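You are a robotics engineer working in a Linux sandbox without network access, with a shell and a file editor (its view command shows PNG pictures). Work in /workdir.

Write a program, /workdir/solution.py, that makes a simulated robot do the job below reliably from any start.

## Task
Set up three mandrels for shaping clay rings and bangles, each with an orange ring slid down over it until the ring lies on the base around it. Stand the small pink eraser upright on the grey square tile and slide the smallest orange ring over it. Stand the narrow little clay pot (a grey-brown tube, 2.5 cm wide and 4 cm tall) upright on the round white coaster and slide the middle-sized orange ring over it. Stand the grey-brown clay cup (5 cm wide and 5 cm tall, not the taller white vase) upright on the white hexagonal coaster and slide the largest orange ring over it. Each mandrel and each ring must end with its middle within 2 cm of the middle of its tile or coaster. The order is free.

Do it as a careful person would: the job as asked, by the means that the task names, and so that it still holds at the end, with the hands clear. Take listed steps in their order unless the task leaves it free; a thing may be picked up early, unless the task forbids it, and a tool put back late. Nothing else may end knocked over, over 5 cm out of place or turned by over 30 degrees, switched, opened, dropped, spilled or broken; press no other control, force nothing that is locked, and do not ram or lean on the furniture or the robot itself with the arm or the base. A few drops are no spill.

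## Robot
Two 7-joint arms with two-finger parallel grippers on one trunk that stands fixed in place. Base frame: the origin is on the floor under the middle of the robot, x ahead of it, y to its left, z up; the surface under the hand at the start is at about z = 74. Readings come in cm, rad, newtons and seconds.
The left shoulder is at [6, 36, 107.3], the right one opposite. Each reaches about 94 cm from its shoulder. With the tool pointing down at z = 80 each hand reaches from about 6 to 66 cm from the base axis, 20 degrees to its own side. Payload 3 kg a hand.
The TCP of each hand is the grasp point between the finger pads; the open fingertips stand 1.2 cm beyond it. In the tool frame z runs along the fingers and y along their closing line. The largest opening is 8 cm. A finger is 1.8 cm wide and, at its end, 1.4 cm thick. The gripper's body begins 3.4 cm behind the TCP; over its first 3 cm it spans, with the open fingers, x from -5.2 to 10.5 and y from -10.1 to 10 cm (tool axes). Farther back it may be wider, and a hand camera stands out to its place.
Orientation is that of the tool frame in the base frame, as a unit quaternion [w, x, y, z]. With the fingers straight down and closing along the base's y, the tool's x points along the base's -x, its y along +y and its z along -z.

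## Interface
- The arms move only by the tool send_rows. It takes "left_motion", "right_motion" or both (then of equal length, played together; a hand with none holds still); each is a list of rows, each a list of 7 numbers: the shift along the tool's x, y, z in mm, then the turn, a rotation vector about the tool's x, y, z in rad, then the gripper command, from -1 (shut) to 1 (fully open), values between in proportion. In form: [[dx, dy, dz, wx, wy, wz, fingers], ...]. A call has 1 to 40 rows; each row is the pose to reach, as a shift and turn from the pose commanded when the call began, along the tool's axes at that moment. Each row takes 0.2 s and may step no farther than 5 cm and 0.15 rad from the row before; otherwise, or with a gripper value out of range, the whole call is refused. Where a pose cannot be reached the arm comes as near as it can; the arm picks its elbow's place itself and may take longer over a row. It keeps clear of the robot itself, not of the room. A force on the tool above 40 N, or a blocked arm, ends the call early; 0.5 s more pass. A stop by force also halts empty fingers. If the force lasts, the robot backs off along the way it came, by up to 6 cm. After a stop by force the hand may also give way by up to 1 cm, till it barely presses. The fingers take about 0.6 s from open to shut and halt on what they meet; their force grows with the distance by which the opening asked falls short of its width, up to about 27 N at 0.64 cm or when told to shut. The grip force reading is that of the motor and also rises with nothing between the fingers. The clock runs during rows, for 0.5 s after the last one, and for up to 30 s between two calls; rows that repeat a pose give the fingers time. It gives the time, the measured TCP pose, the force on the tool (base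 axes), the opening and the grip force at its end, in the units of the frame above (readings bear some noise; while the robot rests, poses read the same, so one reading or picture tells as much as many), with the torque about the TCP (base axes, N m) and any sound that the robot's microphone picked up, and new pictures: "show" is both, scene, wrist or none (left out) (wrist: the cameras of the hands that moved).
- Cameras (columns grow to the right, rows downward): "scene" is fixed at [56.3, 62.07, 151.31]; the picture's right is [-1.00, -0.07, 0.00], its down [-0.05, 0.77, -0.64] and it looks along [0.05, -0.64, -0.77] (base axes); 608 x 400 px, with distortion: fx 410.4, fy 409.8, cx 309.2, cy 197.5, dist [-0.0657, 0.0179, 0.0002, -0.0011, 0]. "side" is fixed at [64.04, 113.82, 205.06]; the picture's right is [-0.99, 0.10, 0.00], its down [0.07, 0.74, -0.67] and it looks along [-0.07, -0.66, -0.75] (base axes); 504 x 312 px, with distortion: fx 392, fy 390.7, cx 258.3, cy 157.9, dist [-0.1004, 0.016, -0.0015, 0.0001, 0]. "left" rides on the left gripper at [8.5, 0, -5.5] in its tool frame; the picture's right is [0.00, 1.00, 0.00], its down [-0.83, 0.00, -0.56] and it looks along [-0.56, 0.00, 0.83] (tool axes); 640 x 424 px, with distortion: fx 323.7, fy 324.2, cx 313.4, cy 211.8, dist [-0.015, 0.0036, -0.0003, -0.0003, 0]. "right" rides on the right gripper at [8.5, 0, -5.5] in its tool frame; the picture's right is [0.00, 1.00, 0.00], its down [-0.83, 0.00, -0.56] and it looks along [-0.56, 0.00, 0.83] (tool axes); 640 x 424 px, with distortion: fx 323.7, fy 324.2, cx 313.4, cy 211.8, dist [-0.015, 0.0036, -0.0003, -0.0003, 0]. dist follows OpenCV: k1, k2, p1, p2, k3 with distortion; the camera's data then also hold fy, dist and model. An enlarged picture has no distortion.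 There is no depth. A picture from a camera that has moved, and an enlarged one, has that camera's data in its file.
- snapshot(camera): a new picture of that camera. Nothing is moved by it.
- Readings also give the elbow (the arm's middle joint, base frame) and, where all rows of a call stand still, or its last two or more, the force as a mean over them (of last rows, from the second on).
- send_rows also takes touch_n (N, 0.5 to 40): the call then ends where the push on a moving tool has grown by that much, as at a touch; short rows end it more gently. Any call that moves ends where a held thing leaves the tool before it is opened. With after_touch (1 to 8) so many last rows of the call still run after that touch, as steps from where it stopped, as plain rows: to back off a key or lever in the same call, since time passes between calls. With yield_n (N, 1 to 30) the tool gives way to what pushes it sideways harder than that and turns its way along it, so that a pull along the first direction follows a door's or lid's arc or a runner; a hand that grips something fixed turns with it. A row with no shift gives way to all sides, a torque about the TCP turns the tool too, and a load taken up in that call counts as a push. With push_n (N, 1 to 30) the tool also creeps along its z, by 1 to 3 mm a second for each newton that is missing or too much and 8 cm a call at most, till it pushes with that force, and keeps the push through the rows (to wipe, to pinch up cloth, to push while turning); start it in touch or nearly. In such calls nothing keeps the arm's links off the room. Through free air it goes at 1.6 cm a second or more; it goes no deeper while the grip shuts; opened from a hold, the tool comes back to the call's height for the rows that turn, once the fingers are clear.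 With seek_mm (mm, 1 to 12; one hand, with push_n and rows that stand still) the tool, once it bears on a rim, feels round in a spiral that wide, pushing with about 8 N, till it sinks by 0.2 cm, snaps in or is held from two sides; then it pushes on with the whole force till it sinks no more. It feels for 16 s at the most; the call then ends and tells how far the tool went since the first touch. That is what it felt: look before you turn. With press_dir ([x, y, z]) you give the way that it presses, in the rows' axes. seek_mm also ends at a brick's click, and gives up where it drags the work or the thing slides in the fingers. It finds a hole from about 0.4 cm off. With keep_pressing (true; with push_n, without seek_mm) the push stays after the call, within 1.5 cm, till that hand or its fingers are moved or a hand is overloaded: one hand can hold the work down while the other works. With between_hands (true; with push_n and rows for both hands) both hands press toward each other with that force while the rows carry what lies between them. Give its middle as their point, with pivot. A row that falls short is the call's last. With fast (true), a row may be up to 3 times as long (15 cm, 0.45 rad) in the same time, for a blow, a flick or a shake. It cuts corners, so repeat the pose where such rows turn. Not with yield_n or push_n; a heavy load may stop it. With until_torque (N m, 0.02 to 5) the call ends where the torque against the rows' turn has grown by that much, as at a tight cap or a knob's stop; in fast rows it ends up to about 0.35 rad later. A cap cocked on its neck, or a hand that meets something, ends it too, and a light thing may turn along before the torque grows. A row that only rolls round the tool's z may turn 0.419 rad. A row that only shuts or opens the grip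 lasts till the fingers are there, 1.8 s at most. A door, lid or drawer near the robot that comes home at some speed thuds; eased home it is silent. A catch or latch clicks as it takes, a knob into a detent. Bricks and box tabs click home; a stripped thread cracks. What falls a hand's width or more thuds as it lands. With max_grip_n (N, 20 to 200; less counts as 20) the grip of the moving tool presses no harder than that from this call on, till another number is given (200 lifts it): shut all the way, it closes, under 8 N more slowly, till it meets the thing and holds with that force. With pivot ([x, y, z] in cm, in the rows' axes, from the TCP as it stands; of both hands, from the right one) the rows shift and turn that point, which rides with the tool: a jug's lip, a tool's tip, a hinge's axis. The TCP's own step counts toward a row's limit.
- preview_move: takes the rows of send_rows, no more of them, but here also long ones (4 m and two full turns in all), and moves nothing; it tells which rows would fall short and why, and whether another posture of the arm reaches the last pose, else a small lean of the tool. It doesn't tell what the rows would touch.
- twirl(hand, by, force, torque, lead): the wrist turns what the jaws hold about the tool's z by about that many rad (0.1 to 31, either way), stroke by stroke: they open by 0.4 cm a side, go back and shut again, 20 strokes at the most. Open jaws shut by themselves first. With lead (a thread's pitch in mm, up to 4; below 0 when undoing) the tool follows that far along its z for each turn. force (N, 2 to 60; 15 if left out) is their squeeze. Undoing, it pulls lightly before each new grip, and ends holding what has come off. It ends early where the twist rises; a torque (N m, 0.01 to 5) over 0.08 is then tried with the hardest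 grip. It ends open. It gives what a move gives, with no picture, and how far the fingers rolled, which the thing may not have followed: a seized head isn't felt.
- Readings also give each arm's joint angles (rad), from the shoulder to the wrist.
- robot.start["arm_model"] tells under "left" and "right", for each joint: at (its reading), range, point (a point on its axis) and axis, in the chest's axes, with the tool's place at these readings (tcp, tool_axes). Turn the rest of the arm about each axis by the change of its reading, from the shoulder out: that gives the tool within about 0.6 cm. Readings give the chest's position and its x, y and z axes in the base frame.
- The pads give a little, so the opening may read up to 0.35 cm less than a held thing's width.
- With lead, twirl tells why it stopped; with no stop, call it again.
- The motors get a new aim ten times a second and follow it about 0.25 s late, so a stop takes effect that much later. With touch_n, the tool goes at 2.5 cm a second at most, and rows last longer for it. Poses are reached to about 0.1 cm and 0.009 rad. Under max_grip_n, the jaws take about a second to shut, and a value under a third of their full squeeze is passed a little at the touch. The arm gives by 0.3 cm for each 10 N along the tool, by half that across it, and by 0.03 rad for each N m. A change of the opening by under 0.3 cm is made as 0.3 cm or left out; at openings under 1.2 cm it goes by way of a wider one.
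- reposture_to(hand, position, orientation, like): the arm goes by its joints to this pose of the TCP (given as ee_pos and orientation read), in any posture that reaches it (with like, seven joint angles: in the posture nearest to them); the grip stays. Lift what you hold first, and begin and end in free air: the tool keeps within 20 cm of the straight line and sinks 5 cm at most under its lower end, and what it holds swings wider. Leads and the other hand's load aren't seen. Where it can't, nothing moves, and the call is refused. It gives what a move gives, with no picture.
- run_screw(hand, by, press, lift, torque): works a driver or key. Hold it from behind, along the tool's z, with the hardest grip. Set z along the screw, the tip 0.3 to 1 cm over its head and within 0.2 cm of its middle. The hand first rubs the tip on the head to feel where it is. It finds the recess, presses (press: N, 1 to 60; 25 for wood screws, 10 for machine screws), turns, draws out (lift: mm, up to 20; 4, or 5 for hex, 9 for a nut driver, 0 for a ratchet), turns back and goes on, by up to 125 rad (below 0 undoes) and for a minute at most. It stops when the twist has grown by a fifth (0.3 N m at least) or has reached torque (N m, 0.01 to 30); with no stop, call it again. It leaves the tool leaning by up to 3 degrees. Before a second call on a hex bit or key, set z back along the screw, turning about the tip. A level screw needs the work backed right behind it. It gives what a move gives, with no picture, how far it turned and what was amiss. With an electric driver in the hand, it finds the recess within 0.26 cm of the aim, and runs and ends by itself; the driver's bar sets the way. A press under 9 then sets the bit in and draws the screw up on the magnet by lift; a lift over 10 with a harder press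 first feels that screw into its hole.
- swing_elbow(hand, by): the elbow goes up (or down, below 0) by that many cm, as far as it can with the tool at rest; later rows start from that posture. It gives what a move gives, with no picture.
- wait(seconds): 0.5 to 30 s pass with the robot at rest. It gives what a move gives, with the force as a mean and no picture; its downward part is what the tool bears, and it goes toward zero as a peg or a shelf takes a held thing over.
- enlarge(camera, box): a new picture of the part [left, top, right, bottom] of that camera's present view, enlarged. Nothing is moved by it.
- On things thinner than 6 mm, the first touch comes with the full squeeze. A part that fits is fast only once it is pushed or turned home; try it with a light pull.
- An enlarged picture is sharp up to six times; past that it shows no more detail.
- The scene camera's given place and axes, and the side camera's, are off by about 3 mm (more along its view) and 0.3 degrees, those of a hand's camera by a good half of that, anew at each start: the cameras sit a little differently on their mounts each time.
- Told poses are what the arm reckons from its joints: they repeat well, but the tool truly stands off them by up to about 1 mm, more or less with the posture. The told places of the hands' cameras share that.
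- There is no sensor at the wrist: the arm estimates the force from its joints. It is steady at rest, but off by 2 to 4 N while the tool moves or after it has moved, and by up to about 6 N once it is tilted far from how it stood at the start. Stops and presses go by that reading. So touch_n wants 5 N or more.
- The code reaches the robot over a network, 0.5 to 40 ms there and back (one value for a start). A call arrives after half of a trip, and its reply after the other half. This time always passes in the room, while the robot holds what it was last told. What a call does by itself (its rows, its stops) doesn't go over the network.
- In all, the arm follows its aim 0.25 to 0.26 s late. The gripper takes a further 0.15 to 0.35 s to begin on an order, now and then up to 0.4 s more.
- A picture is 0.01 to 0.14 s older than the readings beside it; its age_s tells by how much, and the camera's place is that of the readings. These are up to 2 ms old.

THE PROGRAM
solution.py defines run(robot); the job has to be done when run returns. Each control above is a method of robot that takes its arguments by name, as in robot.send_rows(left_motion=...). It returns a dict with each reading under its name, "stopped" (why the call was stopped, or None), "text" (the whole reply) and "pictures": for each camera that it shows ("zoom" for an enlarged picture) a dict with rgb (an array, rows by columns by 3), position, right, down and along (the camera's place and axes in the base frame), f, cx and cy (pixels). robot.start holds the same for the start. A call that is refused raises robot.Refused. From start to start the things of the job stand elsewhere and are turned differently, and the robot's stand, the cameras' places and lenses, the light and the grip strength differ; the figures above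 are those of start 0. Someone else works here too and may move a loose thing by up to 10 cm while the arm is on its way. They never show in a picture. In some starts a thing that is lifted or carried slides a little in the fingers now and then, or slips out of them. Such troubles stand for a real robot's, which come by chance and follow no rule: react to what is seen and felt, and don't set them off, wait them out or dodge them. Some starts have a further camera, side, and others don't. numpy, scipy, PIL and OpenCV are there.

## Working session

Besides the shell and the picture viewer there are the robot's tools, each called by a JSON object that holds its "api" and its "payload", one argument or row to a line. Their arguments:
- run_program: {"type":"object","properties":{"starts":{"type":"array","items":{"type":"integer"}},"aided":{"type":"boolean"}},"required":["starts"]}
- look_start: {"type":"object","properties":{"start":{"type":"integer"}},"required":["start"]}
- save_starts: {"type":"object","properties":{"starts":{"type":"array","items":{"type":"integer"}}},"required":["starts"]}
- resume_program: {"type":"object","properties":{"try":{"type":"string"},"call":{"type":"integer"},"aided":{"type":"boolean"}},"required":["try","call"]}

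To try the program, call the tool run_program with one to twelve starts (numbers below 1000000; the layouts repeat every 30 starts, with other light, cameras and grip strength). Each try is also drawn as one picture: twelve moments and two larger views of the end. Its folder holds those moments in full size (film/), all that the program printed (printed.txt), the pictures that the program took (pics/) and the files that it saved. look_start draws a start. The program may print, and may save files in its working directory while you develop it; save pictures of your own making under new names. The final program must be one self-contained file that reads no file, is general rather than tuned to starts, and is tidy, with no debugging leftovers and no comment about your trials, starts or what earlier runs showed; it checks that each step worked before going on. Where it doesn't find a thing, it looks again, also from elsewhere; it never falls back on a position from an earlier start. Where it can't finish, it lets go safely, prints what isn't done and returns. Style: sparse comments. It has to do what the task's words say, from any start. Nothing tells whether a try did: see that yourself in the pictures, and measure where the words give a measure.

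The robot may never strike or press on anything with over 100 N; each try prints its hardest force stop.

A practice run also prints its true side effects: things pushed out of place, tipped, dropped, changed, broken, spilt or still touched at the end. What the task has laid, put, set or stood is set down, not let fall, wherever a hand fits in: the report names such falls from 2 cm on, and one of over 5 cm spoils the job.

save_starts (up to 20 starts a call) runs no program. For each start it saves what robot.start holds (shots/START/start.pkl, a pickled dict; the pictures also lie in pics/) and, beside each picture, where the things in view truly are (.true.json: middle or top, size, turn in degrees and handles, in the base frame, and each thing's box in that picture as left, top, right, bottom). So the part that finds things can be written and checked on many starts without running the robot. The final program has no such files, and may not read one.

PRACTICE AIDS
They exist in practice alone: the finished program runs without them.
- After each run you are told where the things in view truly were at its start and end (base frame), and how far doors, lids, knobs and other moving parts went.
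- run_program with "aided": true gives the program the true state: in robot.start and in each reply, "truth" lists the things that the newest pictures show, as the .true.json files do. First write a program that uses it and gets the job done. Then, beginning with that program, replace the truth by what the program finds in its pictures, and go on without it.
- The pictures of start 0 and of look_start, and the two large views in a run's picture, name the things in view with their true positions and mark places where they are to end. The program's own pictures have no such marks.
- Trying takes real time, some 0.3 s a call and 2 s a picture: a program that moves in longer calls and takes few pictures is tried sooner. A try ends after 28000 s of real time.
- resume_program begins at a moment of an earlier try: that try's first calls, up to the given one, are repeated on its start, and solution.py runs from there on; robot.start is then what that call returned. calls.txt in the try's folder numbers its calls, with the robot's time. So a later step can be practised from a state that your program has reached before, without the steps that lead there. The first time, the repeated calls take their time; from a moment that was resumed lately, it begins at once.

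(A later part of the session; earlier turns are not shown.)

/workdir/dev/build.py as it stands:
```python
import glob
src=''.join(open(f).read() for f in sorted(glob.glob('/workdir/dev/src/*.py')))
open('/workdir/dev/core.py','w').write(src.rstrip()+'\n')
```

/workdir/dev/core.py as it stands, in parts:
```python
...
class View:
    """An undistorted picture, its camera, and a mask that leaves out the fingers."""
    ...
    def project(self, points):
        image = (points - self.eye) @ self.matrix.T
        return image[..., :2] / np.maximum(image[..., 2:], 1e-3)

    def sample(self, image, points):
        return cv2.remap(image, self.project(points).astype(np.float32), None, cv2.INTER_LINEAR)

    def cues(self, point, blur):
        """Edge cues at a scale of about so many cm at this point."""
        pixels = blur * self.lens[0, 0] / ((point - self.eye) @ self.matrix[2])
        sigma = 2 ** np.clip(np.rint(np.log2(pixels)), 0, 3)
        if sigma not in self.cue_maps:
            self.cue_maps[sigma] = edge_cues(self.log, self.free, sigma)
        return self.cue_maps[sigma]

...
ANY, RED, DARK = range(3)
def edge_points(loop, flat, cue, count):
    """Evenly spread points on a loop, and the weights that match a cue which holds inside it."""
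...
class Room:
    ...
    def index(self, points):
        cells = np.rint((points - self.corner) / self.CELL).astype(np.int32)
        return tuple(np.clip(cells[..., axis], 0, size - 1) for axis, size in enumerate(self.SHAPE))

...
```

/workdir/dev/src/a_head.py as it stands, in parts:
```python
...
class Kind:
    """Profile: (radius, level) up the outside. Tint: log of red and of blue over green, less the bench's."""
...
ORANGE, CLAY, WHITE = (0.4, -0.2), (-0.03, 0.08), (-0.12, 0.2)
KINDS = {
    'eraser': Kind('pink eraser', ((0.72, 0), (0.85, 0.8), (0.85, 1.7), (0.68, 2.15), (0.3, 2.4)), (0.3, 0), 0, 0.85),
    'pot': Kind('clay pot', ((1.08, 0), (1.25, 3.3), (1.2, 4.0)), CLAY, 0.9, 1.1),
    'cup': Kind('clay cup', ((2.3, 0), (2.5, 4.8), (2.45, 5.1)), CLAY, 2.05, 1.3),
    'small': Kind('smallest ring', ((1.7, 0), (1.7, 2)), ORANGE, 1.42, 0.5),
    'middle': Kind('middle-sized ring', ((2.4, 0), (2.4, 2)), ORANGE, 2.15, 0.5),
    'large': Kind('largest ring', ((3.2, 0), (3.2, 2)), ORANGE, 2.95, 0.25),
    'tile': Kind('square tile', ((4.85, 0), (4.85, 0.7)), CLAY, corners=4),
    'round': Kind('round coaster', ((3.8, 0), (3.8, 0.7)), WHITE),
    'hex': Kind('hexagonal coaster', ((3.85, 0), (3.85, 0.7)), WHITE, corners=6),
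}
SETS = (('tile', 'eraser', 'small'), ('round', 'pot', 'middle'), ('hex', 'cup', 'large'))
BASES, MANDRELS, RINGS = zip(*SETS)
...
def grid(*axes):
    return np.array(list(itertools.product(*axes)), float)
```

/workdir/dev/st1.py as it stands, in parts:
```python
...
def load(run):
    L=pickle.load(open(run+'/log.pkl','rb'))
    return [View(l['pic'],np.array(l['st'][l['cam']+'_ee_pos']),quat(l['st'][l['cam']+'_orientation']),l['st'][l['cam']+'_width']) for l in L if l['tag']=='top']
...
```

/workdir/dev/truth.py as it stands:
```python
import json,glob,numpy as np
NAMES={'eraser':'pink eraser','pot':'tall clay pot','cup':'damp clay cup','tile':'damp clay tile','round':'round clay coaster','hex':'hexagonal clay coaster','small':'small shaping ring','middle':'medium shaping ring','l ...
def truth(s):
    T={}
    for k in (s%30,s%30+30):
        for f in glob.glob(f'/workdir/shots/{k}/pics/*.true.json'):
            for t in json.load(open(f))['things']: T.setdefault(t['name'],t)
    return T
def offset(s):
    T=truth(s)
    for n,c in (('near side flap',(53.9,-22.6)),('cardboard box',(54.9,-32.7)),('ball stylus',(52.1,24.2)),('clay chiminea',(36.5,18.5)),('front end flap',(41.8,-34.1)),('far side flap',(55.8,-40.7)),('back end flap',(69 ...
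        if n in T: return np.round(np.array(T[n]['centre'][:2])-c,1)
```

```bash
cd /workdir && cat dev/src/e_plan.py dev/src/f_job.py
```

```text
@dataclass
class Route:
    """The way out from a grasp or a set-down: low, lifted, moved aside, and high enough to look."""
    hand: str
    poses: np.ndarray
    cost: float

    def moved(self, shift):
        return replace(self, poses=shifted(self.poses, shift))


@dataclass
class Goal:
    """Where a thing is to go: round a mandrel, off the middle of a base, or to a spot on the bench."""
    base: str = None
    mandrel: str = None
    spot: np.ndarray = field(default_factory=lambda: np.zeros(2))

    def point(self, things):
        if not self.base:
            return np.append(self.spot, TABLE)
        return np.append(things[self.mandrel or self.base].centre[:2] + self.spot, things[self.base].top)


def opening(thing):
    return min(2 * thing.kind.radius + 1.7, 8.0)


def grip_point(thing):
    if abs(thing.axis[2]) < 0.5:
        return thing.centre + thing.axis * (thing.kind.height / 2 - 1.1)
    return thing.centre + UP * (thing.rise - thing.kind.grip_depth)


def held(name, tilt):
    """An upright thing in the tool frame, as it is gripped at this tilt."""
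    thing, axes = standing(name, (0, 0)), tool_axes(np.array([0, 0, 0, 0, tilt], float))
    return thing.relative(grip_point(thing) - axes @ PAD, axes)


def cheapest(routes):
    return min(routes, key=lambda route: route.cost)


class Planner:
    TILTS = (-34, -30, -24, -17, -9, 0, 12, 24, 34)
    STEEP_TILTS = (-38, -31, -25, 0, 44, 50, 56)

    def __init__(self, room, body, things):
        self.room, self.body, self.things = room, body, things

    def clear_of(self, *left_out):
        self.room.furnish(thing for name, thing in self.things.items() if name not in left_out)

    @staticmethod
    def yaws(hand):
        return -SIDE[hand] * np.arange(-90.0, 225, 10)

    def routes(self, hand, lows, load, lift, look):
        """The safest route for each low pose, with the load given in the tool frame."""
        away = camera_side(lows[:, 3]) * np.where(lows[:, 4:] > 0, -1, 1)
        aside = np.array([0.0, 3, 5.5])[:, None, None]
        shifts = [0 * aside * UP, (0 * aside + lift) * UP, lift * UP + aside * (away + 0.35 * UP), (lift + look) * UP + aside * away]
        low, lifted, moved, high = (shifted(lows, shift) for shift in shifts)
        samples = np.concatenate([between(low, lifted, 2 + int(lift)), between(lifted, moved, 4)[..., 1:, :],
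                                  between(moved, shifted(moved, 12 * UP), 7)[..., 1:, :]], -2)
        costs = 0.2 * aside[..., 0] + 0.6 * (lows[:, 4] / 20) ** 2
        for spheres, weight, scale in ((fingers(opening(load), load), 12, 0.3), (HAND_SHAPE[hand], 20, 0.45)):
            gaps = self.room.gap(to_base(samples, spheres[:, :3])) - spheres[:, 3]
            costs = costs + weight * np.exp(np.minimum(-gaps.min((-1, -2)) / scale, 6)) + (gaps < 0).sum((-1, -2))
        spheres = np.vstack([fingers(opening(load)), HAND_SHAPE[hand]])
        over_table = (to_base(lows, spheres[:, :3])[..., 2] - spheres[:, 3]).min(-1) - TABLE
        costs = costs + 10 * np.exp(np.minimum(-over_table / 0.15, 5))
        best = costs.argmin(0), np.arange(len(lows))
        poses = np.stack([low[best], lifted[best], moved[best], high[best]], 1)
        paths = np.concatenate([between(self.body.pose(hand), poses[:, 3], 24), poses[:, [3, 3, 2, 1, 0, 0]]], 1)
        strain, wrists = self.body.arms[hand].follow(self.body.joints(hand), paths)
        gaps = self.room.gap(wrists[:, -5:]).min((1, 2)) - WRIST_RADIUS
        across = np.maximum(-SIDE[hand] * lows[:, 1] - 8, 0)
        costs = costs[best] + strain[:, -5:].max(1) + 30 * np.exp(-gaps / 0.7) + (across / 8) ** 2
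        costs += abs(lows[:, 3] + 40 * SIDE[hand]) / 300
        return [Route(hand, *pair) for pair in zip(poses, costs)]

    def grasps(self, hand, thing):
        self.clear_of(thing.name)
        yaws, tilts = self.yaws(hand), self.TILTS if thing.upright else self.STEEP_TILTS
        if abs(thing.axis[2]) < 0.5:
            yaws = np.degrees(np.arctan2(thing.axis[1], thing.axis[0])) + np.arange(-360, 361, 180)
            yaws = yaws[abs(yaws + 65 * SIDE[hand]) < 165]
        routes = []
        for tilt in tilts:
            lows = grid([0], [0], [0], yaws, [tilt])
            lows = shifted(lows, grip_point(thing) - tool_axes(lows) @ PAD)
            spheres = fingers(opening(thing))
            lowest = (to_base(lows[0], spheres[:, :3])[:, 2] - spheres[:, 3]).min()
            lows[:, 2] += max(thing.foot + 0.3 - lowest, 0)
            load = thing.relative(lows[0, :3], tool_axes(lows[0]))
            routes.append(cheapest(self.routes(hand, lows, load, 1.0, 6.0)))
        return routes

    def low_poses(self, load, goal, yaws, tilt):
        """Poses that set the load down at the goal, and how far it must fall for the hand to miss the mandrel."""
        lows = grid([0], [0], [0], yaws, [tilt])
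        axes = tool_axes(lows)
        lows = shifted(lows, goal.point(self.things) + load.carried(0, axes[0]).rise * UP - axes @ load.centre)
        fall, spheres = 0.0, to_base(lows[0], LEFT_HAND[:, :3])
        while goal.mandrel and (self.things[goal.mandrel].distance(spheres + fall * UP) - LEFT_HAND[:, 3]).min() < 0.3:
            fall += 0.1
        return shifted(lows, fall * UP), fall

    def set_downs(self, hand, load, goal, tilt):
        self.clear_of(load.name, goal.base, goal.mandrel)
        lows, fall = self.low_poses(load, goal, self.yaws(hand), tilt)
        lift, look = (KINDS[goal.mandrel].height + 0.6 - fall, 3.0) if goal.mandrel else (1.0, 3.5)
        lean = abs(tilt - upright_tilt(load.axis))
        extra = 2 * fall ** 2 + (lean / (3 if goal.mandrel else 6)) ** 2
        return [replace(route, cost=route.cost + extra) for route in self.routes(hand, lows, load, lift, look)]

    def best_set_down(self, hand, load, goal):
        exact = upright_tilt(load.axis)
        tilts = np.unique(np.clip(exact + np.array([-8, -4, 0, 4, 8]), -42, 62))
        return cheapest(route for tilt in tilts for route in self.set_downs(hand, load, goal, tilt))

    def transfer(self, thing, goal):
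        """The grasp from which the thing is brought to the goal most safely, and the cost of both ends."""
        best = None, np.inf
        for hand in HANDS:
            for grasp in sorted(self.grasps(hand, thing), key=lambda route: route.cost):
                if grasp.cost < best[1]:
                    load = thing.relative(grasp.poses[0, :3], tool_axes(grasp.poses[0]))
                    tilt = np.clip(upright_tilt(load.axis), -38, 58)
                    cost = grasp.cost + cheapest(self.set_downs(hand, load, goal, tilt)).cost
                    if cost < best[1]:
                        best = grasp, cost
        return best

    def mandrel_goal(self, base, mandrel, ring):
        """Off the middle of the base where that leaves the hand more room to bring the ring."""
        slack = {'tile': 1.2, 'round': 1.0, 'hex': 0.4}[base]
        goals, costs = [], []
        for spot in np.vstack([[0, 0], slack * camera_side(np.arange(0.0, 360, 45))[:, :2]]):
            goals.append(Goal(base, spot=spot))
            point = goals[-1].point(self.things)
            after = Planner(self.room, self.body, {**self.things, mandrel: standing(mandrel, point, point[2])})
            costs.append(min(cheapest(after.set_downs(hand, held(ring, tilt), Goal(base, mandrel), tilt)).cost
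                             for hand in HANDS for tilt in (-30, -17, 0, 24)) + spot @ spot)
            if costs[0] < 2.5:
                break
        return goals[np.argmin(costs)]

    def free_spot(self, name):
        """A bare, roomy place on the bench that both hands reach."""
        self.clear_of(name)
        spots = self.room.cells[:, :, 2]
        space = np.minimum(self.room.field[:, :, 2], ndimage.distance_transform_edt(self.room.flat) * self.room.CELL + 1.5)
        worth = (np.minimum(space - KINDS[name].radius, 3) + 0.3 * np.minimum(self.room.field[:, :, 16], 14)
                 - np.linalg.norm(spots[..., :2] - [min(self.room.edge - 22, 52), 0], axis=-1) ** 2 / 200)
        return Goal(spot=spots.reshape(-1, 3)[worth.argmax(), :2])

    def way(self, hand, goal, width, load):
        """A path from where the hand is, round or over all that is in the way, and low when it carries."""
        self.clear_of(load and load.name)
        start = self.body.pose(hand)
        turns = grid(self.room.edge - np.array([8, 16, 26, 36]), range(-30, 41, 10), (0, 0.5, 1))
        vias = start + np.append(turns[:, 2], 0.5)[:, None] * (goal - start)
        vias[:-1, :2] = turns[:, :2]
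        paths = np.concatenate([between(start, vias, 24), between(vias, goal, 24)[:, 1:]], 1)
        spheres = np.vstack([fingers(width, load), HAND_SHAPE[hand]])
        wrists = self.body.arms[hand].follow(self.body.joints(hand), paths)[1]
        points = np.concatenate([to_base(paths, spheres[:, :3]), wrists], 2)
        radii = np.append(spheres[:, 3], [WRIST_RADIUS] * 2)
        back = np.maximum(radii + 1 - self.room.to_wall(points), 0).max(-1)
        paths[..., 0] -= back
        points[..., 0] -= back[..., None]
        short = np.full(back.shape, -np.inf)
        for radius in np.unique(radii):
            some = points[:, :, radii == radius]
            floor = np.maximum(self.room.floor(radius + 1.5), TABLE + radius + 2.4)
            short = np.maximum(short, (floor[self.room.index(some)[:2]] - some[..., 2]).max(-1))
        need = paths[..., 2] + (short if load else np.maximum(short + 1.5, 0))
        need[:, [0, -1]] = np.maximum(need[:, [0, -1]], [start[2], goal[2]])
        steps = np.linalg.norm(np.diff(paths, axis=1, prepend=paths[:, :1]) * [1, 1, 0, 0.15, 0.2], axis=-1)
        along = steps.cumsum(1)
        paths[..., 2] = (need[:, None] - 0.8 * np.maximum(abs(along[:, None] - along[..., None]) - 2, 0)).max(-1)
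        strain = self.body.arms[hand].follow(self.body.joints(hand), paths)[0]
        costs = (steps * (1 + (paths[..., 2] - TABLE) * (0.3 if load else 0.02))).sum(1) + 3 * strain.mean(1) + strain.max(1)
        path = paths[(costs + abs(np.diff(paths[..., 2])).sum(1)).argmin()]
        return np.vstack([shifted(start, (path[0, 2] - start[2]) * UP), path, shifted(goal, (path[-1, 2] - goal[2]) * UP), goal])


class Lost(Trouble):
    def __init__(self, name):
        super().__init__(f'the {KINDS[name].label} is not where it was')
        self.name = name


class Job:
    MAX_STEPS = 30
    GOOD, BAD = 14.0, 90.0

    def __init__(self, robot):
        self.body = Body(robot)
        self.things = {}
        self.planner = None
        self.hand, self.load, self.exit = None, None, None

    def sweep(self, edge):
        """Three rows of pictures from high over the bench, the last with the hands turned round."""
        rows = ((29, 0, 34, ((33, -9), (20, -21), (6, -33))), (18, 0, 26, ((9, -28), (23, -15), (36, -3))),
                (14, 180, 34, ((31, -8), (17, -19), (4, -31))))
        views = []
        for back, turn, tilt, stops in rows:
            if turn:
                self.body.move({hand: [[edge - 18, y, TABLE + 30, -SIDE[hand] * yaw, 0] for yaw in (0, turn)]
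                                for hand, y in zip(HANDS, (30, -15))}, 4.5)
            for stop in stops:
                self.body.move({hand: [[edge - back, y, TABLE + 30, -SIDE[hand] * turn, tilt]] for hand, y in zip(HANDS, stop)}, 4.5)
                views += [self.body.look(hand) for hand in HANDS]
        self.body.move({hand: [[48, 30 * SIDE[hand], TABLE + 32, -SIDE[hand] * turn / 2, 0], self.rest(hand)] for hand in HANDS}, 4.5)
        return views

    @staticmethod
    def rest(hand):
        return np.array([36, 66 * SIDE[hand], TABLE + 36, 0.0, 0.0])

    def survey(self):
        edge = far_edge([self.body.view(hand, self.body.state['pictures'][hand]) for hand in HANDS])
        views = self.sweep(edge)
        stereo = Stereo(views)
        points = stereo.points(edge - BENCH_DEPTH)
        self.things.update(find_all(views, edge))
        self.planner = Planner(Room(edge, stereo, points, find_carton(views, points), self.things.values()), self.body, self.things)

    def travel(self, hand, goal):
        for other in HANDS:
            if other != hand and np.linalg.norm(self.body.pose(other) - self.rest(other)) > 5:
                self.glide(other, self.rest(other))
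        self.glide(hand, goal)

    def glide(self, hand, goal):
        path = self.planner.way(hand, goal, max(self.body.width(hand), self.body.asked[hand]), self.load)
        if not self.body.move({hand: path}, 2.2 if self.load else 3.5):
            raise Trouble('the hand was stopped on its way')

    def creep(self, poses):
        return self.body.move({self.hand: poses}, 1.0, touch_n=9)

    def back_out(self):
        """Leaves a grasp or a set-down the way the hand came in."""
        poses, self.exit = self.exit, None
        if poses is not None:
            here = self.body.pose(self.hand)
            passed = np.linalg.norm(poses[:, :3] - here[:3], axis=1).argmin()
            ahead = poses[passed + (poses[passed, 2] < here[2] + 0.1):]
            if len(ahead):
                self.body.move({self.hand: ahead}, 1.5)

    def sight(self, name, views, reach=1.2):
        seen = locate(self.things[name], views, reach)
        if seen is None:
            raise Lost(name)
        shift = seen.centre - self.things[name].centre
        self.things[name] = seen
        return shift

    def look_in_hand(self):
        view = self.body.look(self.hand)
        if self.holds():
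            self.load = measure_load(self.load, view, *self.body.tool(self.hand))
        else:
            raise Trouble('it slipped out of the fingers')
        return view

    def holds(self):
        return abs(self.body.width(self.hand) - 2 * self.load.kind.radius) < 0.6

    def pick(self, name, route):
        hand = self.hand = route.hand
        self.body.asked[hand] = opening(self.things[name])
        self.travel(hand, route.poses[3])
        views = [self.body.look(hand)]
        route = route.moved(self.sight(name, views))
        self.exit = route.poses
        if not self.creep(route.poses[2::-1]):
            raise Trouble('the hand met something on its way down')
        self.sight(name, [self.body.look(hand)], 0.6)
        self.body.grip(hand, 0.0)
        self.load = self.things[name].relative(*self.body.tool(hand))
        self.look_in_hand()
        self.exit = route.poses[:3]
        self.back_out()

    def aim(self, route, goal):
        """The route again, from a new look at the load and at what it goes on."""
        view = self.look_in_hand()
        if goal.base:
            self.sight(goal.mandrel or goal.base, [view])
        low = self.planner.low_poses(self.load, goal, [route.poses[0, 3]], route.poses[0, 4])[0][0]
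        return route.moved((low - route.poses[0])[:3])

    def put(self, goal):
        hand, name = self.hand, self.load.name
        route = self.planner.best_set_down(hand, self.load, goal)
        self.travel(hand, route.poses[3])
        route = self.aim(route, goal)
        self.exit = route.poses
        if not self.creep(route.poses[2:0:-1]):
            raise Trouble('the hand met something on its way down')
        route = self.aim(route, goal)
        self.exit = route.poses
        self.body.move({hand: route.poses[1:2]})
        _, fall = self.planner.low_poses(self.load, goal, [route.poses[0, 3]], route.poses[0, 4])
        self.creep([shifted(route.poses[0], (0 if fall else -0.3) * UP)])
        self.look_in_hand()
        there = self.load.carried(*self.body.tool(hand))
        if there.foot > goal.point(self.things)[2] + fall + 0.5:
            raise Trouble('it did not go all the way down')
        self.body.grip(hand, opening(there))
        self.things[name], self.load = standing(name, there.centre, goal.point(self.things)[2]), None
        self.back_out()
        self.sight(name, [self.body.look(hand)])

    def on_base(self, name, base):
        thing, base = self.things[name], self.things[base]
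        return thing.upright and thing.apart(base) < 1.8 and abs(thing.foot - base.top) < 0.35

    def open_steps(self):
        for base, mandrel, ring in SETS:
            if not self.on_base(mandrel, base):
                yield mandrel, self.planner.mandrel_goal(base, mandrel, ring)
            elif not self.on_base(ring, base):
                yield ring, Goal(base, mandrel)

    def choose(self):
        """The first open step that is easy, else the least hard one; by way of a free spot if that is safer."""
        options = []
        for name, goal in self.open_steps():
            thing = self.things[name]
            grasp, cost = self.planner.transfer(thing, goal)
            if cost > self.GOOD:
                spot = self.planner.free_spot(name)
                if np.linalg.norm(spot.spot - thing.centre[:2]) > 3:
                    first, first_cost = self.planner.transfer(thing, spot)
                    total = first_cost + self.planner.transfer(standing(name, spot.spot), goal)[1] + 4
                    if total < cost:
                        grasp, goal, cost = first, spot, total
            options.append((max(cost, self.GOOD), name, grasp, goal))
            if cost <= self.GOOD:
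                break
        return min(options, key=lambda option: option[0], default=None)

    def do(self):
        self.survey()
        for _ in range(self.MAX_STEPS):
            step = self.choose()
            if step is None:
                break
            _, name, grasp, goal = step
            try:
                self.pick(name, grasp)
                self.put(goal)
            except Trouble as trouble:
                self.recover(trouble)
        self.glide(self.hand, self.rest(self.hand))

    def recover(self, trouble):
        raise trouble


def run(robot):
    Job(robot).do()
```

```bash
cd /workdir && cat dev/harness.py dev/off.py dev/wrapper.py dev/t_fit.py dev/t_cal.py
```

```text
import sys,os,re,pickle,time,traceback,importlib.util,numpy as np
sys.path.insert(0,'/workdir/dev')
from truth import NAMES,offset
class Rec:
    def __init__(s,robot):
        s.r=robot; s.start=robot.start; s.Refused=robot.Refused; s.st={k:v for k,v in robot.start.items() if k!='pictures'}; s.log=[]; s.T={}; s.n=0; s.f=open('log.txt','w'); s.tag='start'; s.job=None; s.flaps={}; s.moves=[]
        s.see(robot.start)
        for c,p in robot.start['pictures'].items():
            if c in('left','right'): s.log.append(dict(tag='start',cam=c,pic=p,st=dict(s.st),truth=dict(s.T)))
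    def say(s,*a): print(f"[{s.n} {s.st['t']:.0f}s]",*a,file=s.f,flush=True)
    def see(s,rep):
        inv={v:k for k,v in NAMES.items()}; s.fresh=set()
        for t in rep.get('truth') or []:
            if 'flap' in t['name']:
                a=t['now']
                old=s.flaps.get(t['name'])
                if old is not None and old!=a: s.say('FLAP',t['name'],old,a,s.tag,*[(h,s.st[h+'_ee_pos'],s.st[h+'_joint angles']) for h in('left','right') if abs(s.st[h+'_ee_pos'][1])<55])
                s.flaps[t['name']]=a
            if t['name'] in inv:
                n=inv[t['name']]; o=s.T.get(n); s.fresh.add(n)
                held=s.job and s.job.load and s.job.load.name==n
                if o and not held and np.linalg.norm(np.subtract(o['centre'],t['centre']))>.25 and not o.get('held'): s.say('TRUTH MOVED',n,o['centre'],'->',t['centre'],'tilt',t['tilt'],'yaw',o['yaw'],t['yaw'])
                s.T[n]=dict(t,held=bool(held))
    def __getattr__(s,name):
        f=getattr(s.r,name)
        def call(**kw):
            rep=f(**kw); s.n+=1
            s.st.update({k:v for k,v in rep.items() if k not in('pictures','truth','arm_model')})
            s.moves.append((s.n,name,s.tag,{k:v for k,v in s.st.items() if k.startswith(('left_','right_'))},kw))
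            if name=='send_rows' and kw.get('show'): s.see(rep)
            if name=='snapshot':
                s.see(rep); c=kw['camera']; j=s.job
                s.log.append(dict(tag=s.tag,n=s.n,cam=c,pic=rep['pictures'][c],st={k:v for k,v in s.st.items() if k not in('arm_model','text','truth')},truth=dict(s.T),fresh=set(s.fresh),
                    load=j and j.load and vars(j.load).copy(),things=j and {k:vars(v).copy() for k,v in j.things.items()}))
            extra=[l for l in rep.get('text','').split('\n') if ': [' not in l and not re.match(r'(t|left_\w+|right_\w+|truth|pictures?|stops so far):',l)] if name!='snapshot' else []
            if extra: s.say(name,s.tag,{k:v for k,v in kw.items() if 'motion' not in k},' | '.join(extra)[:260])
            return rep
        return call
def fmt(x):
    if isinstance(x,np.ndarray): return str(np.round(x,2).tolist())
    if isinstance(x,float): return f'{x:.2f}'
    if isinstance(x,(tuple,list)): return '('+', '.join(fmt(y) for y in x[:5])+')'
    n=type(x).__name__
    if n=='Thing': return f'{x.name}@{fmt(x.centre)}'+('' if x.axis[2]>.9999 else f' ax{fmt(x.axis)}')
    if n=='Route': return f'{x.hand} {fmt(x.poses[0])} aside {np.linalg.norm(x.poses[2,:2]-x.poses[0,:2]):.0f} cost {x.cost:.1f}'
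    if n=='Goal': return f'goal({x.base},{x.mandrel},{fmt(x.spot)})'
    if n=='View': return 'view'
    return str(x)
def trace(rec,owner,name,tag=False,show=True):
    if not hasattr(owner,name): return
    f=getattr(owner,name)
    def g(*a,**k):
        old=rec.tag; args=[x for x in a if type(x).__name__ not in('Job','Planner','Body')]
        if tag: rec.tag=name; rec.say('>',name,*map(fmt,args))
        try: r=f(*a,**k)
        finally: rec.tag=old
        if show and not tag: rec.say('  ',name,*map(fmt,args[:1]),'->',fmt(r))
        return r
    setattr(owner,name,g)
def go(robot,patch=None):
    spec=importlib.util.spec_from_file_location('core','/workdir/dev/core.py'); core=importlib.util.module_from_spec(spec); sys.modules['core']=core; spec.loader.exec_module(core)
    rec=Rec(robot); rec.seed=int(re.findall(r'start(\d+)',os.getcwd())[0])
    init=core.Job.__init__
    def init2(self,r): init(self,r); rec.job=self
    core.Job.__init__=init2
    if patch: patch(core,rec)
    for n in('sweep','pick','put','recover','search','inspect'): trace(rec,core.Job,n,True)
    for n in('locate','measure_load','find'): trace(rec,core,n)
    trace(rec,core.Planner,'best_set_down')
    try: core.run(rec); rec.say('END')
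    except Exception as e: rec.say('CRASH',traceback.format_exc()); print('CRASH',repr(e))
    finally: pickle.dump(rec.log,open('log.pkl','wb')); pickle.dump(rec.moves,open('moves.pkl','wb'))
def aided(core,rec):
    def thing(n):
        t=rec.T[NAMES and n]; th=core.Thing(n,np.array(t['centre'],float),turn=np.radians(t['yaw']))
        if t['tilt']>20: rec.say('TILTED',t); raise RuntimeError('tilted '+n)
        if not t['held']: th.centre[2]=(74 if th.foot<74.4 else 74.7)+th.kind.height/2
        return th
    core.find_all=lambda views,edge:{n:thing(n) for n in NAMES}
    core.find_carton=lambda v,p:core.Carton(*(np.array([54.9,-32.7])+offset(rec.seed)),np.radians(6.1))
    def locate(g,views,reach):
        t=thing(g.name); return t if t.apart(g)<reach else None
    core.locate=locate
    def measure(load,view,o,a):
        t=rec.T[load.name]; c=(np.array(t['centre'])-o)@a
        if np.linalg.norm(c-load.centre)>.2 or t['tilt']>2: rec.say('SLID',load.name,fmt(c-load.centre),'tilt',t['tilt'],'width',rec.st[rec.job.hand+'_width'])
        return core.replace(load,centre=c) if np.linalg.norm(c-load.centre)>.12 else load
    core.measure_load=measure
    def recover(self,tr):
        rec.say('TROUBLE',tr); print('TROUBLE',tr); self.troubles=getattr(self,'troubles',0)+1
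        if self.troubles>4: raise tr
        if self.load and not self.holds(): self.load=None; self.body.asked[self.hand]=8.
        self.back_out(); self.body.look(self.hand)
        p=self.body.pose(self.hand); p[2]=max(p[2],94); p[4]=p[4] if self.load else 15; self.glide(self.hand,p); self.body.look(self.hand)
        rec.snapshot(camera='scene')
        for n in NAMES:
            if not(self.load and self.load.name==n): rec.T[n]['held']=False; self.things[n]=thing(n)
        if self.load: self.put(self.planner.free_spot(self.load.name))
    core.Job.recover=recover
def watch(core,rec):
    aided(core,rec)
    send=core.Body.send
    def chunked(self,paths,**guard):
        c=np.array([53.9,-22.6])+offset(rec.seed)
        if len(paths)==2 or rec.tag not in('pick','put'): return send(self,paths,**guard)
        (h,P),=paths.items()
        if not((P[:,1]<c[1]+14)&(P[:,2]<100)).any() or len(P)==3: return send(self,paths,**guard)
        for i in range(0,len(P),3):
            near=((P[i:i+3,1]<c[1]+14)&(P[i:i+3,2]<100)).any()
            r=send(self,{h:P[i:i+3]},**guard,**(dict(show='scene') if near else {}))
            if r: return r
    core.Body.send=chunked
    trace(rec,core.Job,'glide')
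    if rec.seed in(67,):
        r=rec.r.preview_move(left_motion=[[0,0,-10,0,0,0,1],[0,0,900,0,0,0,1]]); rec.say('PREVIEW',{k:v for k,v in r.items() if not k.startswith(('left_','right_','chest','truth','arm_model'))})
        r=rec.r.preview_move(left_motion=[[0,0,-10,0,0,0,1]]); rec.say('PREVIEW',{k:v for k,v in r.items() if not k.startswith(('left_','right_','chest','truth','arm_model'))})
import sys,os,pickle,time; sys.path.insert(0,'/workdir/dev')
import build
from core import *
import core
from truth import truth,offset,NAMES
from base import quat
np.set_printoptions(precision=2,suppress=True,linewidth=200)
def mkview(l):
    st=l['st'];h=l['cam']
    return View(l['pic'],l['pic']['position']).hide_fingers(np.array(st[h+'_ee_pos']),quat(st[h+'_orientation']),st[h+'_width'])
def true_things(s):
    T=truth(s); return {n:standing(n,T[N]['centre'],turn=np.radians(T[N]['yaw']+45*(n=='tile'))) for n,N in NAMES.items()}
def stereo_of(V,key):
    f=f'/workdir/dev/cache/{key}.pkl'
    if os.path.exists(f):
        S=Stereo.__new__(Stereo); S.views=V; S.heights=[h.astype(np.float32) for h in pickle.load(open(f,'rb'))]
    else:
        S=Stereo(V); pickle.dump([h.astype(np.float32) for h in S.heights],open(f,'wb'))
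    return S
def show_room(R,things,s):
    solid=R.clutter==0
    H=np.where(solid.any(-1),(60-solid[...,::-1].argmax(-1))*.5,0)
    im=cv2.applyColorMap(np.clip(H*12+20,0,255).astype(np.uint8),cv2.COLORMAP_TURBO); im[H==0]=0; im[(H==0)&R.flat]=70
    im=cv2.resize(im,None,fx=3,fy=3,interpolation=cv2.INTER_NEAREST)
    px=lambda p:(int((p[1]-R.corner[1])*6+1),int((p[0]-R.corner[0])*6+1))
    for t in things.values(): cv2.circle(im,px(t.centre),int(t.kind.radius*6),(255,255,255),1)
    o=offset(s); a=np.array([.994,.11]);b=np.array([-.11,.994]);p=np.array([54.1,-26.1])+o
    cv2.polylines(im,[np.array([px(p+a*i*12+b*j*6.7) for i,j in((-1,0),(-1,1),(1,1),(1,0))])],True,(0,0,0),1)
    cv2.putText(im,str(s),(5,20),0,.7,(255,255,255),2); return im
import glob
def truth_things(l):
    out={}
    for n,t in l['truth'].items():
        th=Thing(n,np.array(t['centre'],float),turning(np.radians(t['yaw']+{'tile':45,'hex':HEX0}.get(n,0))*UP))
        if not t.get('held') and t['tilt']<3:
            th.centre[2]=(74 if th.foot<74.4 else 74.7)+th.kind.height/2
        out[n]=th
    return out
HEX0=0
_logs={}
def log_of(run):
    L=pickle.load(open(run+'/log.pkl','rb'))
    for l in L:
        st=l['st']; h=l['cam']
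        if h in HANDS:
            o,a=np.array(st[h+'_ee_pos']),quat(st[h+'_orientation']); l['tool']=(o,a)
            m=[k for k in L if k['cam']==h][0]; mo,ma=np.array(m['st'][h+'_ee_pos']),quat(m['st'][h+'_orientation'])
            l['view']=View(l['pic'],o+a@((m['pic']['position']-mo)@ma)).hide_fingers(o,a,st[h+'_width'])
    return [l for l in L if 'view' in l]
def draw(thing,view,others=(),size=200,col=(0,255,0)):
    o=Outline(thing,view,others); c=view.project(thing.centre); r=max(np.ptp(view.project(np.vstack([thing.circle(*s) for s in thing.kind.profile])),axis=0).max()*.7,14); k=size/2/r
    im=cv2.warpAffine(view.rgb[...,::-1],np.array([[k,0,size/2-k*c[0]],[0,k,size/2-k*c[1]]]),(size,size),flags=cv2.INTER_CUBIC)
    im=np.clip(im*(120/max(im.mean(),1)),0,255).astype(np.uint8)
    for p,w,cue in o.parts:
        for q in (view.project(p+thing.centre)-c)*k+size/2: cv2.circle(im,(int(q[0]),int(q[1])),1,col,-1)
    return im
def sheet(ims,f,n=9):
    ims=list(ims)
    while len(ims)%n: ims.append(ims[0]*0)
    cv2.imwrite(f,np.vstack([np.hstack(ims[i:i+n]) for i in range(0,len(ims),n)]))
import sys; sys.path.insert(0,'/workdir/dev')
import harness
def run(robot): harness.go(robot,harness.aided)
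from off import *
ims=[]
for run in sys.argv[1:]:
    L=log_of(run); rows={}
    for l in L[20:]:
        T=truth_things(l)
        for n,t in T.items():
            if n in l['fresh'] and np.linalg.norm(t.centre[:2]-l['tool'][0][:2])<3 and len(rows.setdefault(n,[]))<9:
                oth=[v for k,v in T.items() if k!=n]
                if not outlines(t,[l['view']],oth): continue
                g=fit(t,[l['view']],oth,[.2,.2,.1,.05*(t.kind.corners>0)])
                im=draw(g,l['view'],oth,size=260); e=evidence(g,[l['view']],oth)
                cv2.putText(im,f'{n} {e[0]:.2f} {g.centre-t.centre}',(2,12),0,.42,(0,255,255),1); rows[n].append(im)
    for n in KINDS: ims+=[rows[n][i] for i in ((0,1) if n in BASES else (0,1,3,-1))]
sheet(ims,'dev/m1.png',8)
from off import *
D=pickle.load(open('dev/cache/cams.pkl','rb')); ims=[]; data=[]
for (run,h),d in sorted(D.items()):
    L=[l for l in pickle.load(open(run+'/log.pkl','rb'))[2:20] if l['cam']==h]
    l=L[0]; o,a=np.array(l['st'][h+'_ee_pos']),quat(l['st'][h+'_orientation'])
    m=pickle.load(open(run+'/log.pkl','rb')); m=[k for k in m if k['cam']==h][0]; mount=(m['pic']['position']-np.array(m['st'][h+'_ee_pos']))@quat(m['st'][h+'_orientation'])
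    p=dict(l['pic'],rgb=np.mean([k['pic']['rgb'] for k in L],0).astype(np.uint8),**{k:l['pic'][k]@a for k in('right','down','along')})
    data.append((run,h,p,mount,d,np.mean([k['st'][h+'_width'] for k in L])))
    v=View(p,mount+d); im=cv2.resize(v.rgb[270:424,:,::-1],None,fx=1.5,fy=1.5)
    for sg in(1,-1):
        P=grid((-.9,.9),(sg*4,sg*4.92),(-.42,1.08)); H=cv2.convexHull(((v.project(P)-[0,270]+.5)*1.5*16-8).astype(np.int32)); cv2.polylines(im,[H],True,(0,255,0),1,shift=4)
    ims.append(im)
pickle.dump(data,open('dev/cache/fing.pkl','wb')); sheet(ims[:6],'dev/m1.png',2)
```

```bash
cd /workdir && python3 - <<'E'
import re
s=open('dev/src/a_head.py').read()
a=s.index("KINDS = {"); b=s.index("SETS = ")
s=s[:a]+'''KINDS = {
    'eraser': Kind('pink eraser', ((0.8, 0), (0.86, 0.6), (0.86, 1.6), (0.65, 2.15), (0.33, 2.4)), (0.3, 0), 0, 0.85),
    'pot': Kind('clay pot', ((1.11, 0), (1.18, 0.2), (1.2, 3.8), (1.05, 3.95)), CLAY, 0.9, 1.1),
    'cup': Kind('clay cup', ((2.2, 0), (2.42, 4.8), (2.3, 5.0)), CLAY, 1.9, 1.3),
    'small': Kind('smallest ring', ((1.57, 0), (1.72, 1.8), (1.72, 2)), ORANGE, 1.47, 0.5),
    'middle': Kind('middle-sized ring', ((2.3, 0), (2.43, 1.8), (2.43, 2)), ORANGE, 2.18, 0.5),
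    'large': Kind('largest ring', ((3.08, 0), (3.24, 1.8), (3.24, 2)), ORANGE, 2.96, 0.25),
    'tile': Kind('square tile', ((4.45, 0), (4.75, 0.45), (4.62, 0.7)), CLAY, 4.2, corners=4),
    'round': Kind('round coaster', ((3.52, 0), (3.8, 0.58), (3.7, 0.7)), WHITE, 3.38),
    'hex': Kind('hexagonal coaster', ((3.65, 0), (3.8, 0.56), (3.67, 0.7)), WHITE, 3.3, corners=6),
}
'''+s[b:]
open('dev/src/a_head.py','w').write(s)
E
cat > dev/t_cal2.py <<'E'
from off import *
data=pickle.load(open('dev/cache/fing.pkl','rb'))
def climb(worth, start, cover, rounds, random):
    for _ in range(rounds):
        trials = random.multivariate_normal(start, cover, 300)
        best = trials[np.argsort(worth(trials))[-20:]]
        start, cover = best.mean(0), 2 * np.cov(best.T)
    return start, cover
def cal(v,width,box,cue=DARK):
    X,Y0,Y1,Z0,Z1=box
    parts=[]
    for side in(-1,1):
        P=grid((-X,X),side*(width/2+np.array([Y0,Y1])),(Z0,Z1))
        hull=cv2.convexHull(v.project(P).astype(np.float32),returnPoints=False)[:,0]
        parts.append(edge_points(P[hull],v.project(P[hull]),cue,60))
    pts,w=map(np.vstack,zip(*parts))
    move,cover=np.zeros(3),np.eye(3)*.04; rnd=np.random.default_rng(0)
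    for blur in(.16,.08,.04):
        c=v.cues(pts[0],blur)[cue]
        f=lambda t:(v.sample(c,pts-t[:,None])*w).sum((1,2))/len(pts)
        move,cover=climb(f,move,cover,3,rnd); cover+=np.eye(3)*(blur/2)**2
    return move,f(move[None])[0]
V=[View(p,m) for run,h,p,m,d,w in data]
D=np.array([x[4] for x in data]); print('raw sd',D.std(0),'mean',D.mean(0))
for cue in(DARK,ANY):
  for box in[(.9,0,.92,-.42,1.08),(.88,0,.9,-.5,1.1)]:
    R=[cal(v,x[5],box,cue) for v,x in zip(V,data)]; E=np.array([r[0] for r in R])-D
    print(cue,box,'mean',E.mean(0),'sd',E.std(0),'score',np.mean([r[1] for r in R]),np.min([r[1] for r in R]))
    if cue==DARK and box[0]==.9: print(E)
E
python3 dev/t_cal2.py
```

```text
raw sd [0.15 0.11 0.15] mean [-0.05  0.07 -0.03]
2 (0.9, 0, 0.92, -0.42, 1.08) mean [ 0.08 -0.01  0.02] sd [0.03 0.04 0.05] score 0.5435560100302887 0.5178345002883965
[[ 0.08  0.05  0.01]
 [ 0.08 -0.03 -0.06]
 [ 0.01  0.01 -0.02]
 [ 0.03 -0.   -0.03]
 [ 0.07  0.06  0.07]
 [ 0.08 -0.07 -0.  ]
 [ 0.11  0.    0.02]
 [ 0.08  0.04  0.05]
 [ 0.08 -0.03 -0.02]
 [ 0.15 -0.02  0.06]
 [ 0.07  0.03  0.  ]
 [ 0.11 -0.06  0.08]
 [ 0.08  0.07  0.02]
 [ 0.06 -0.03  0.13]
 [ 0.09 -0.01  0.06]
 [ 0.11  0.02  0.01]
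 [ 0.11 -0.02 -0.03]
 [ 0.03 -0.09  0.04]
 [ 0.13 -0.03  0.08]
 [ 0.02 -0.03  0.03]]
2 (0.88, 0, 0.9, -0.5, 1.1) mean [ 0.04 -0.01 -0.04] sd [0.04 0.04 0.04] score 0.5138347439400726 0.4914895718089169
0 (0.9, 0, 0.92, -0.42, 1.08) mean [ 0.09 -0.01  0.02] sd [0.04 0.04 0.04] score 0.6009773631868381 0.5786425877923956
0 (0.88, 0, 0.9, -0.5, 1.1) mean [ 0.06 -0.01 -0.03] sd [0.04 0.04 0.05] score 0.5681930003766424 0.5394678377620553
```

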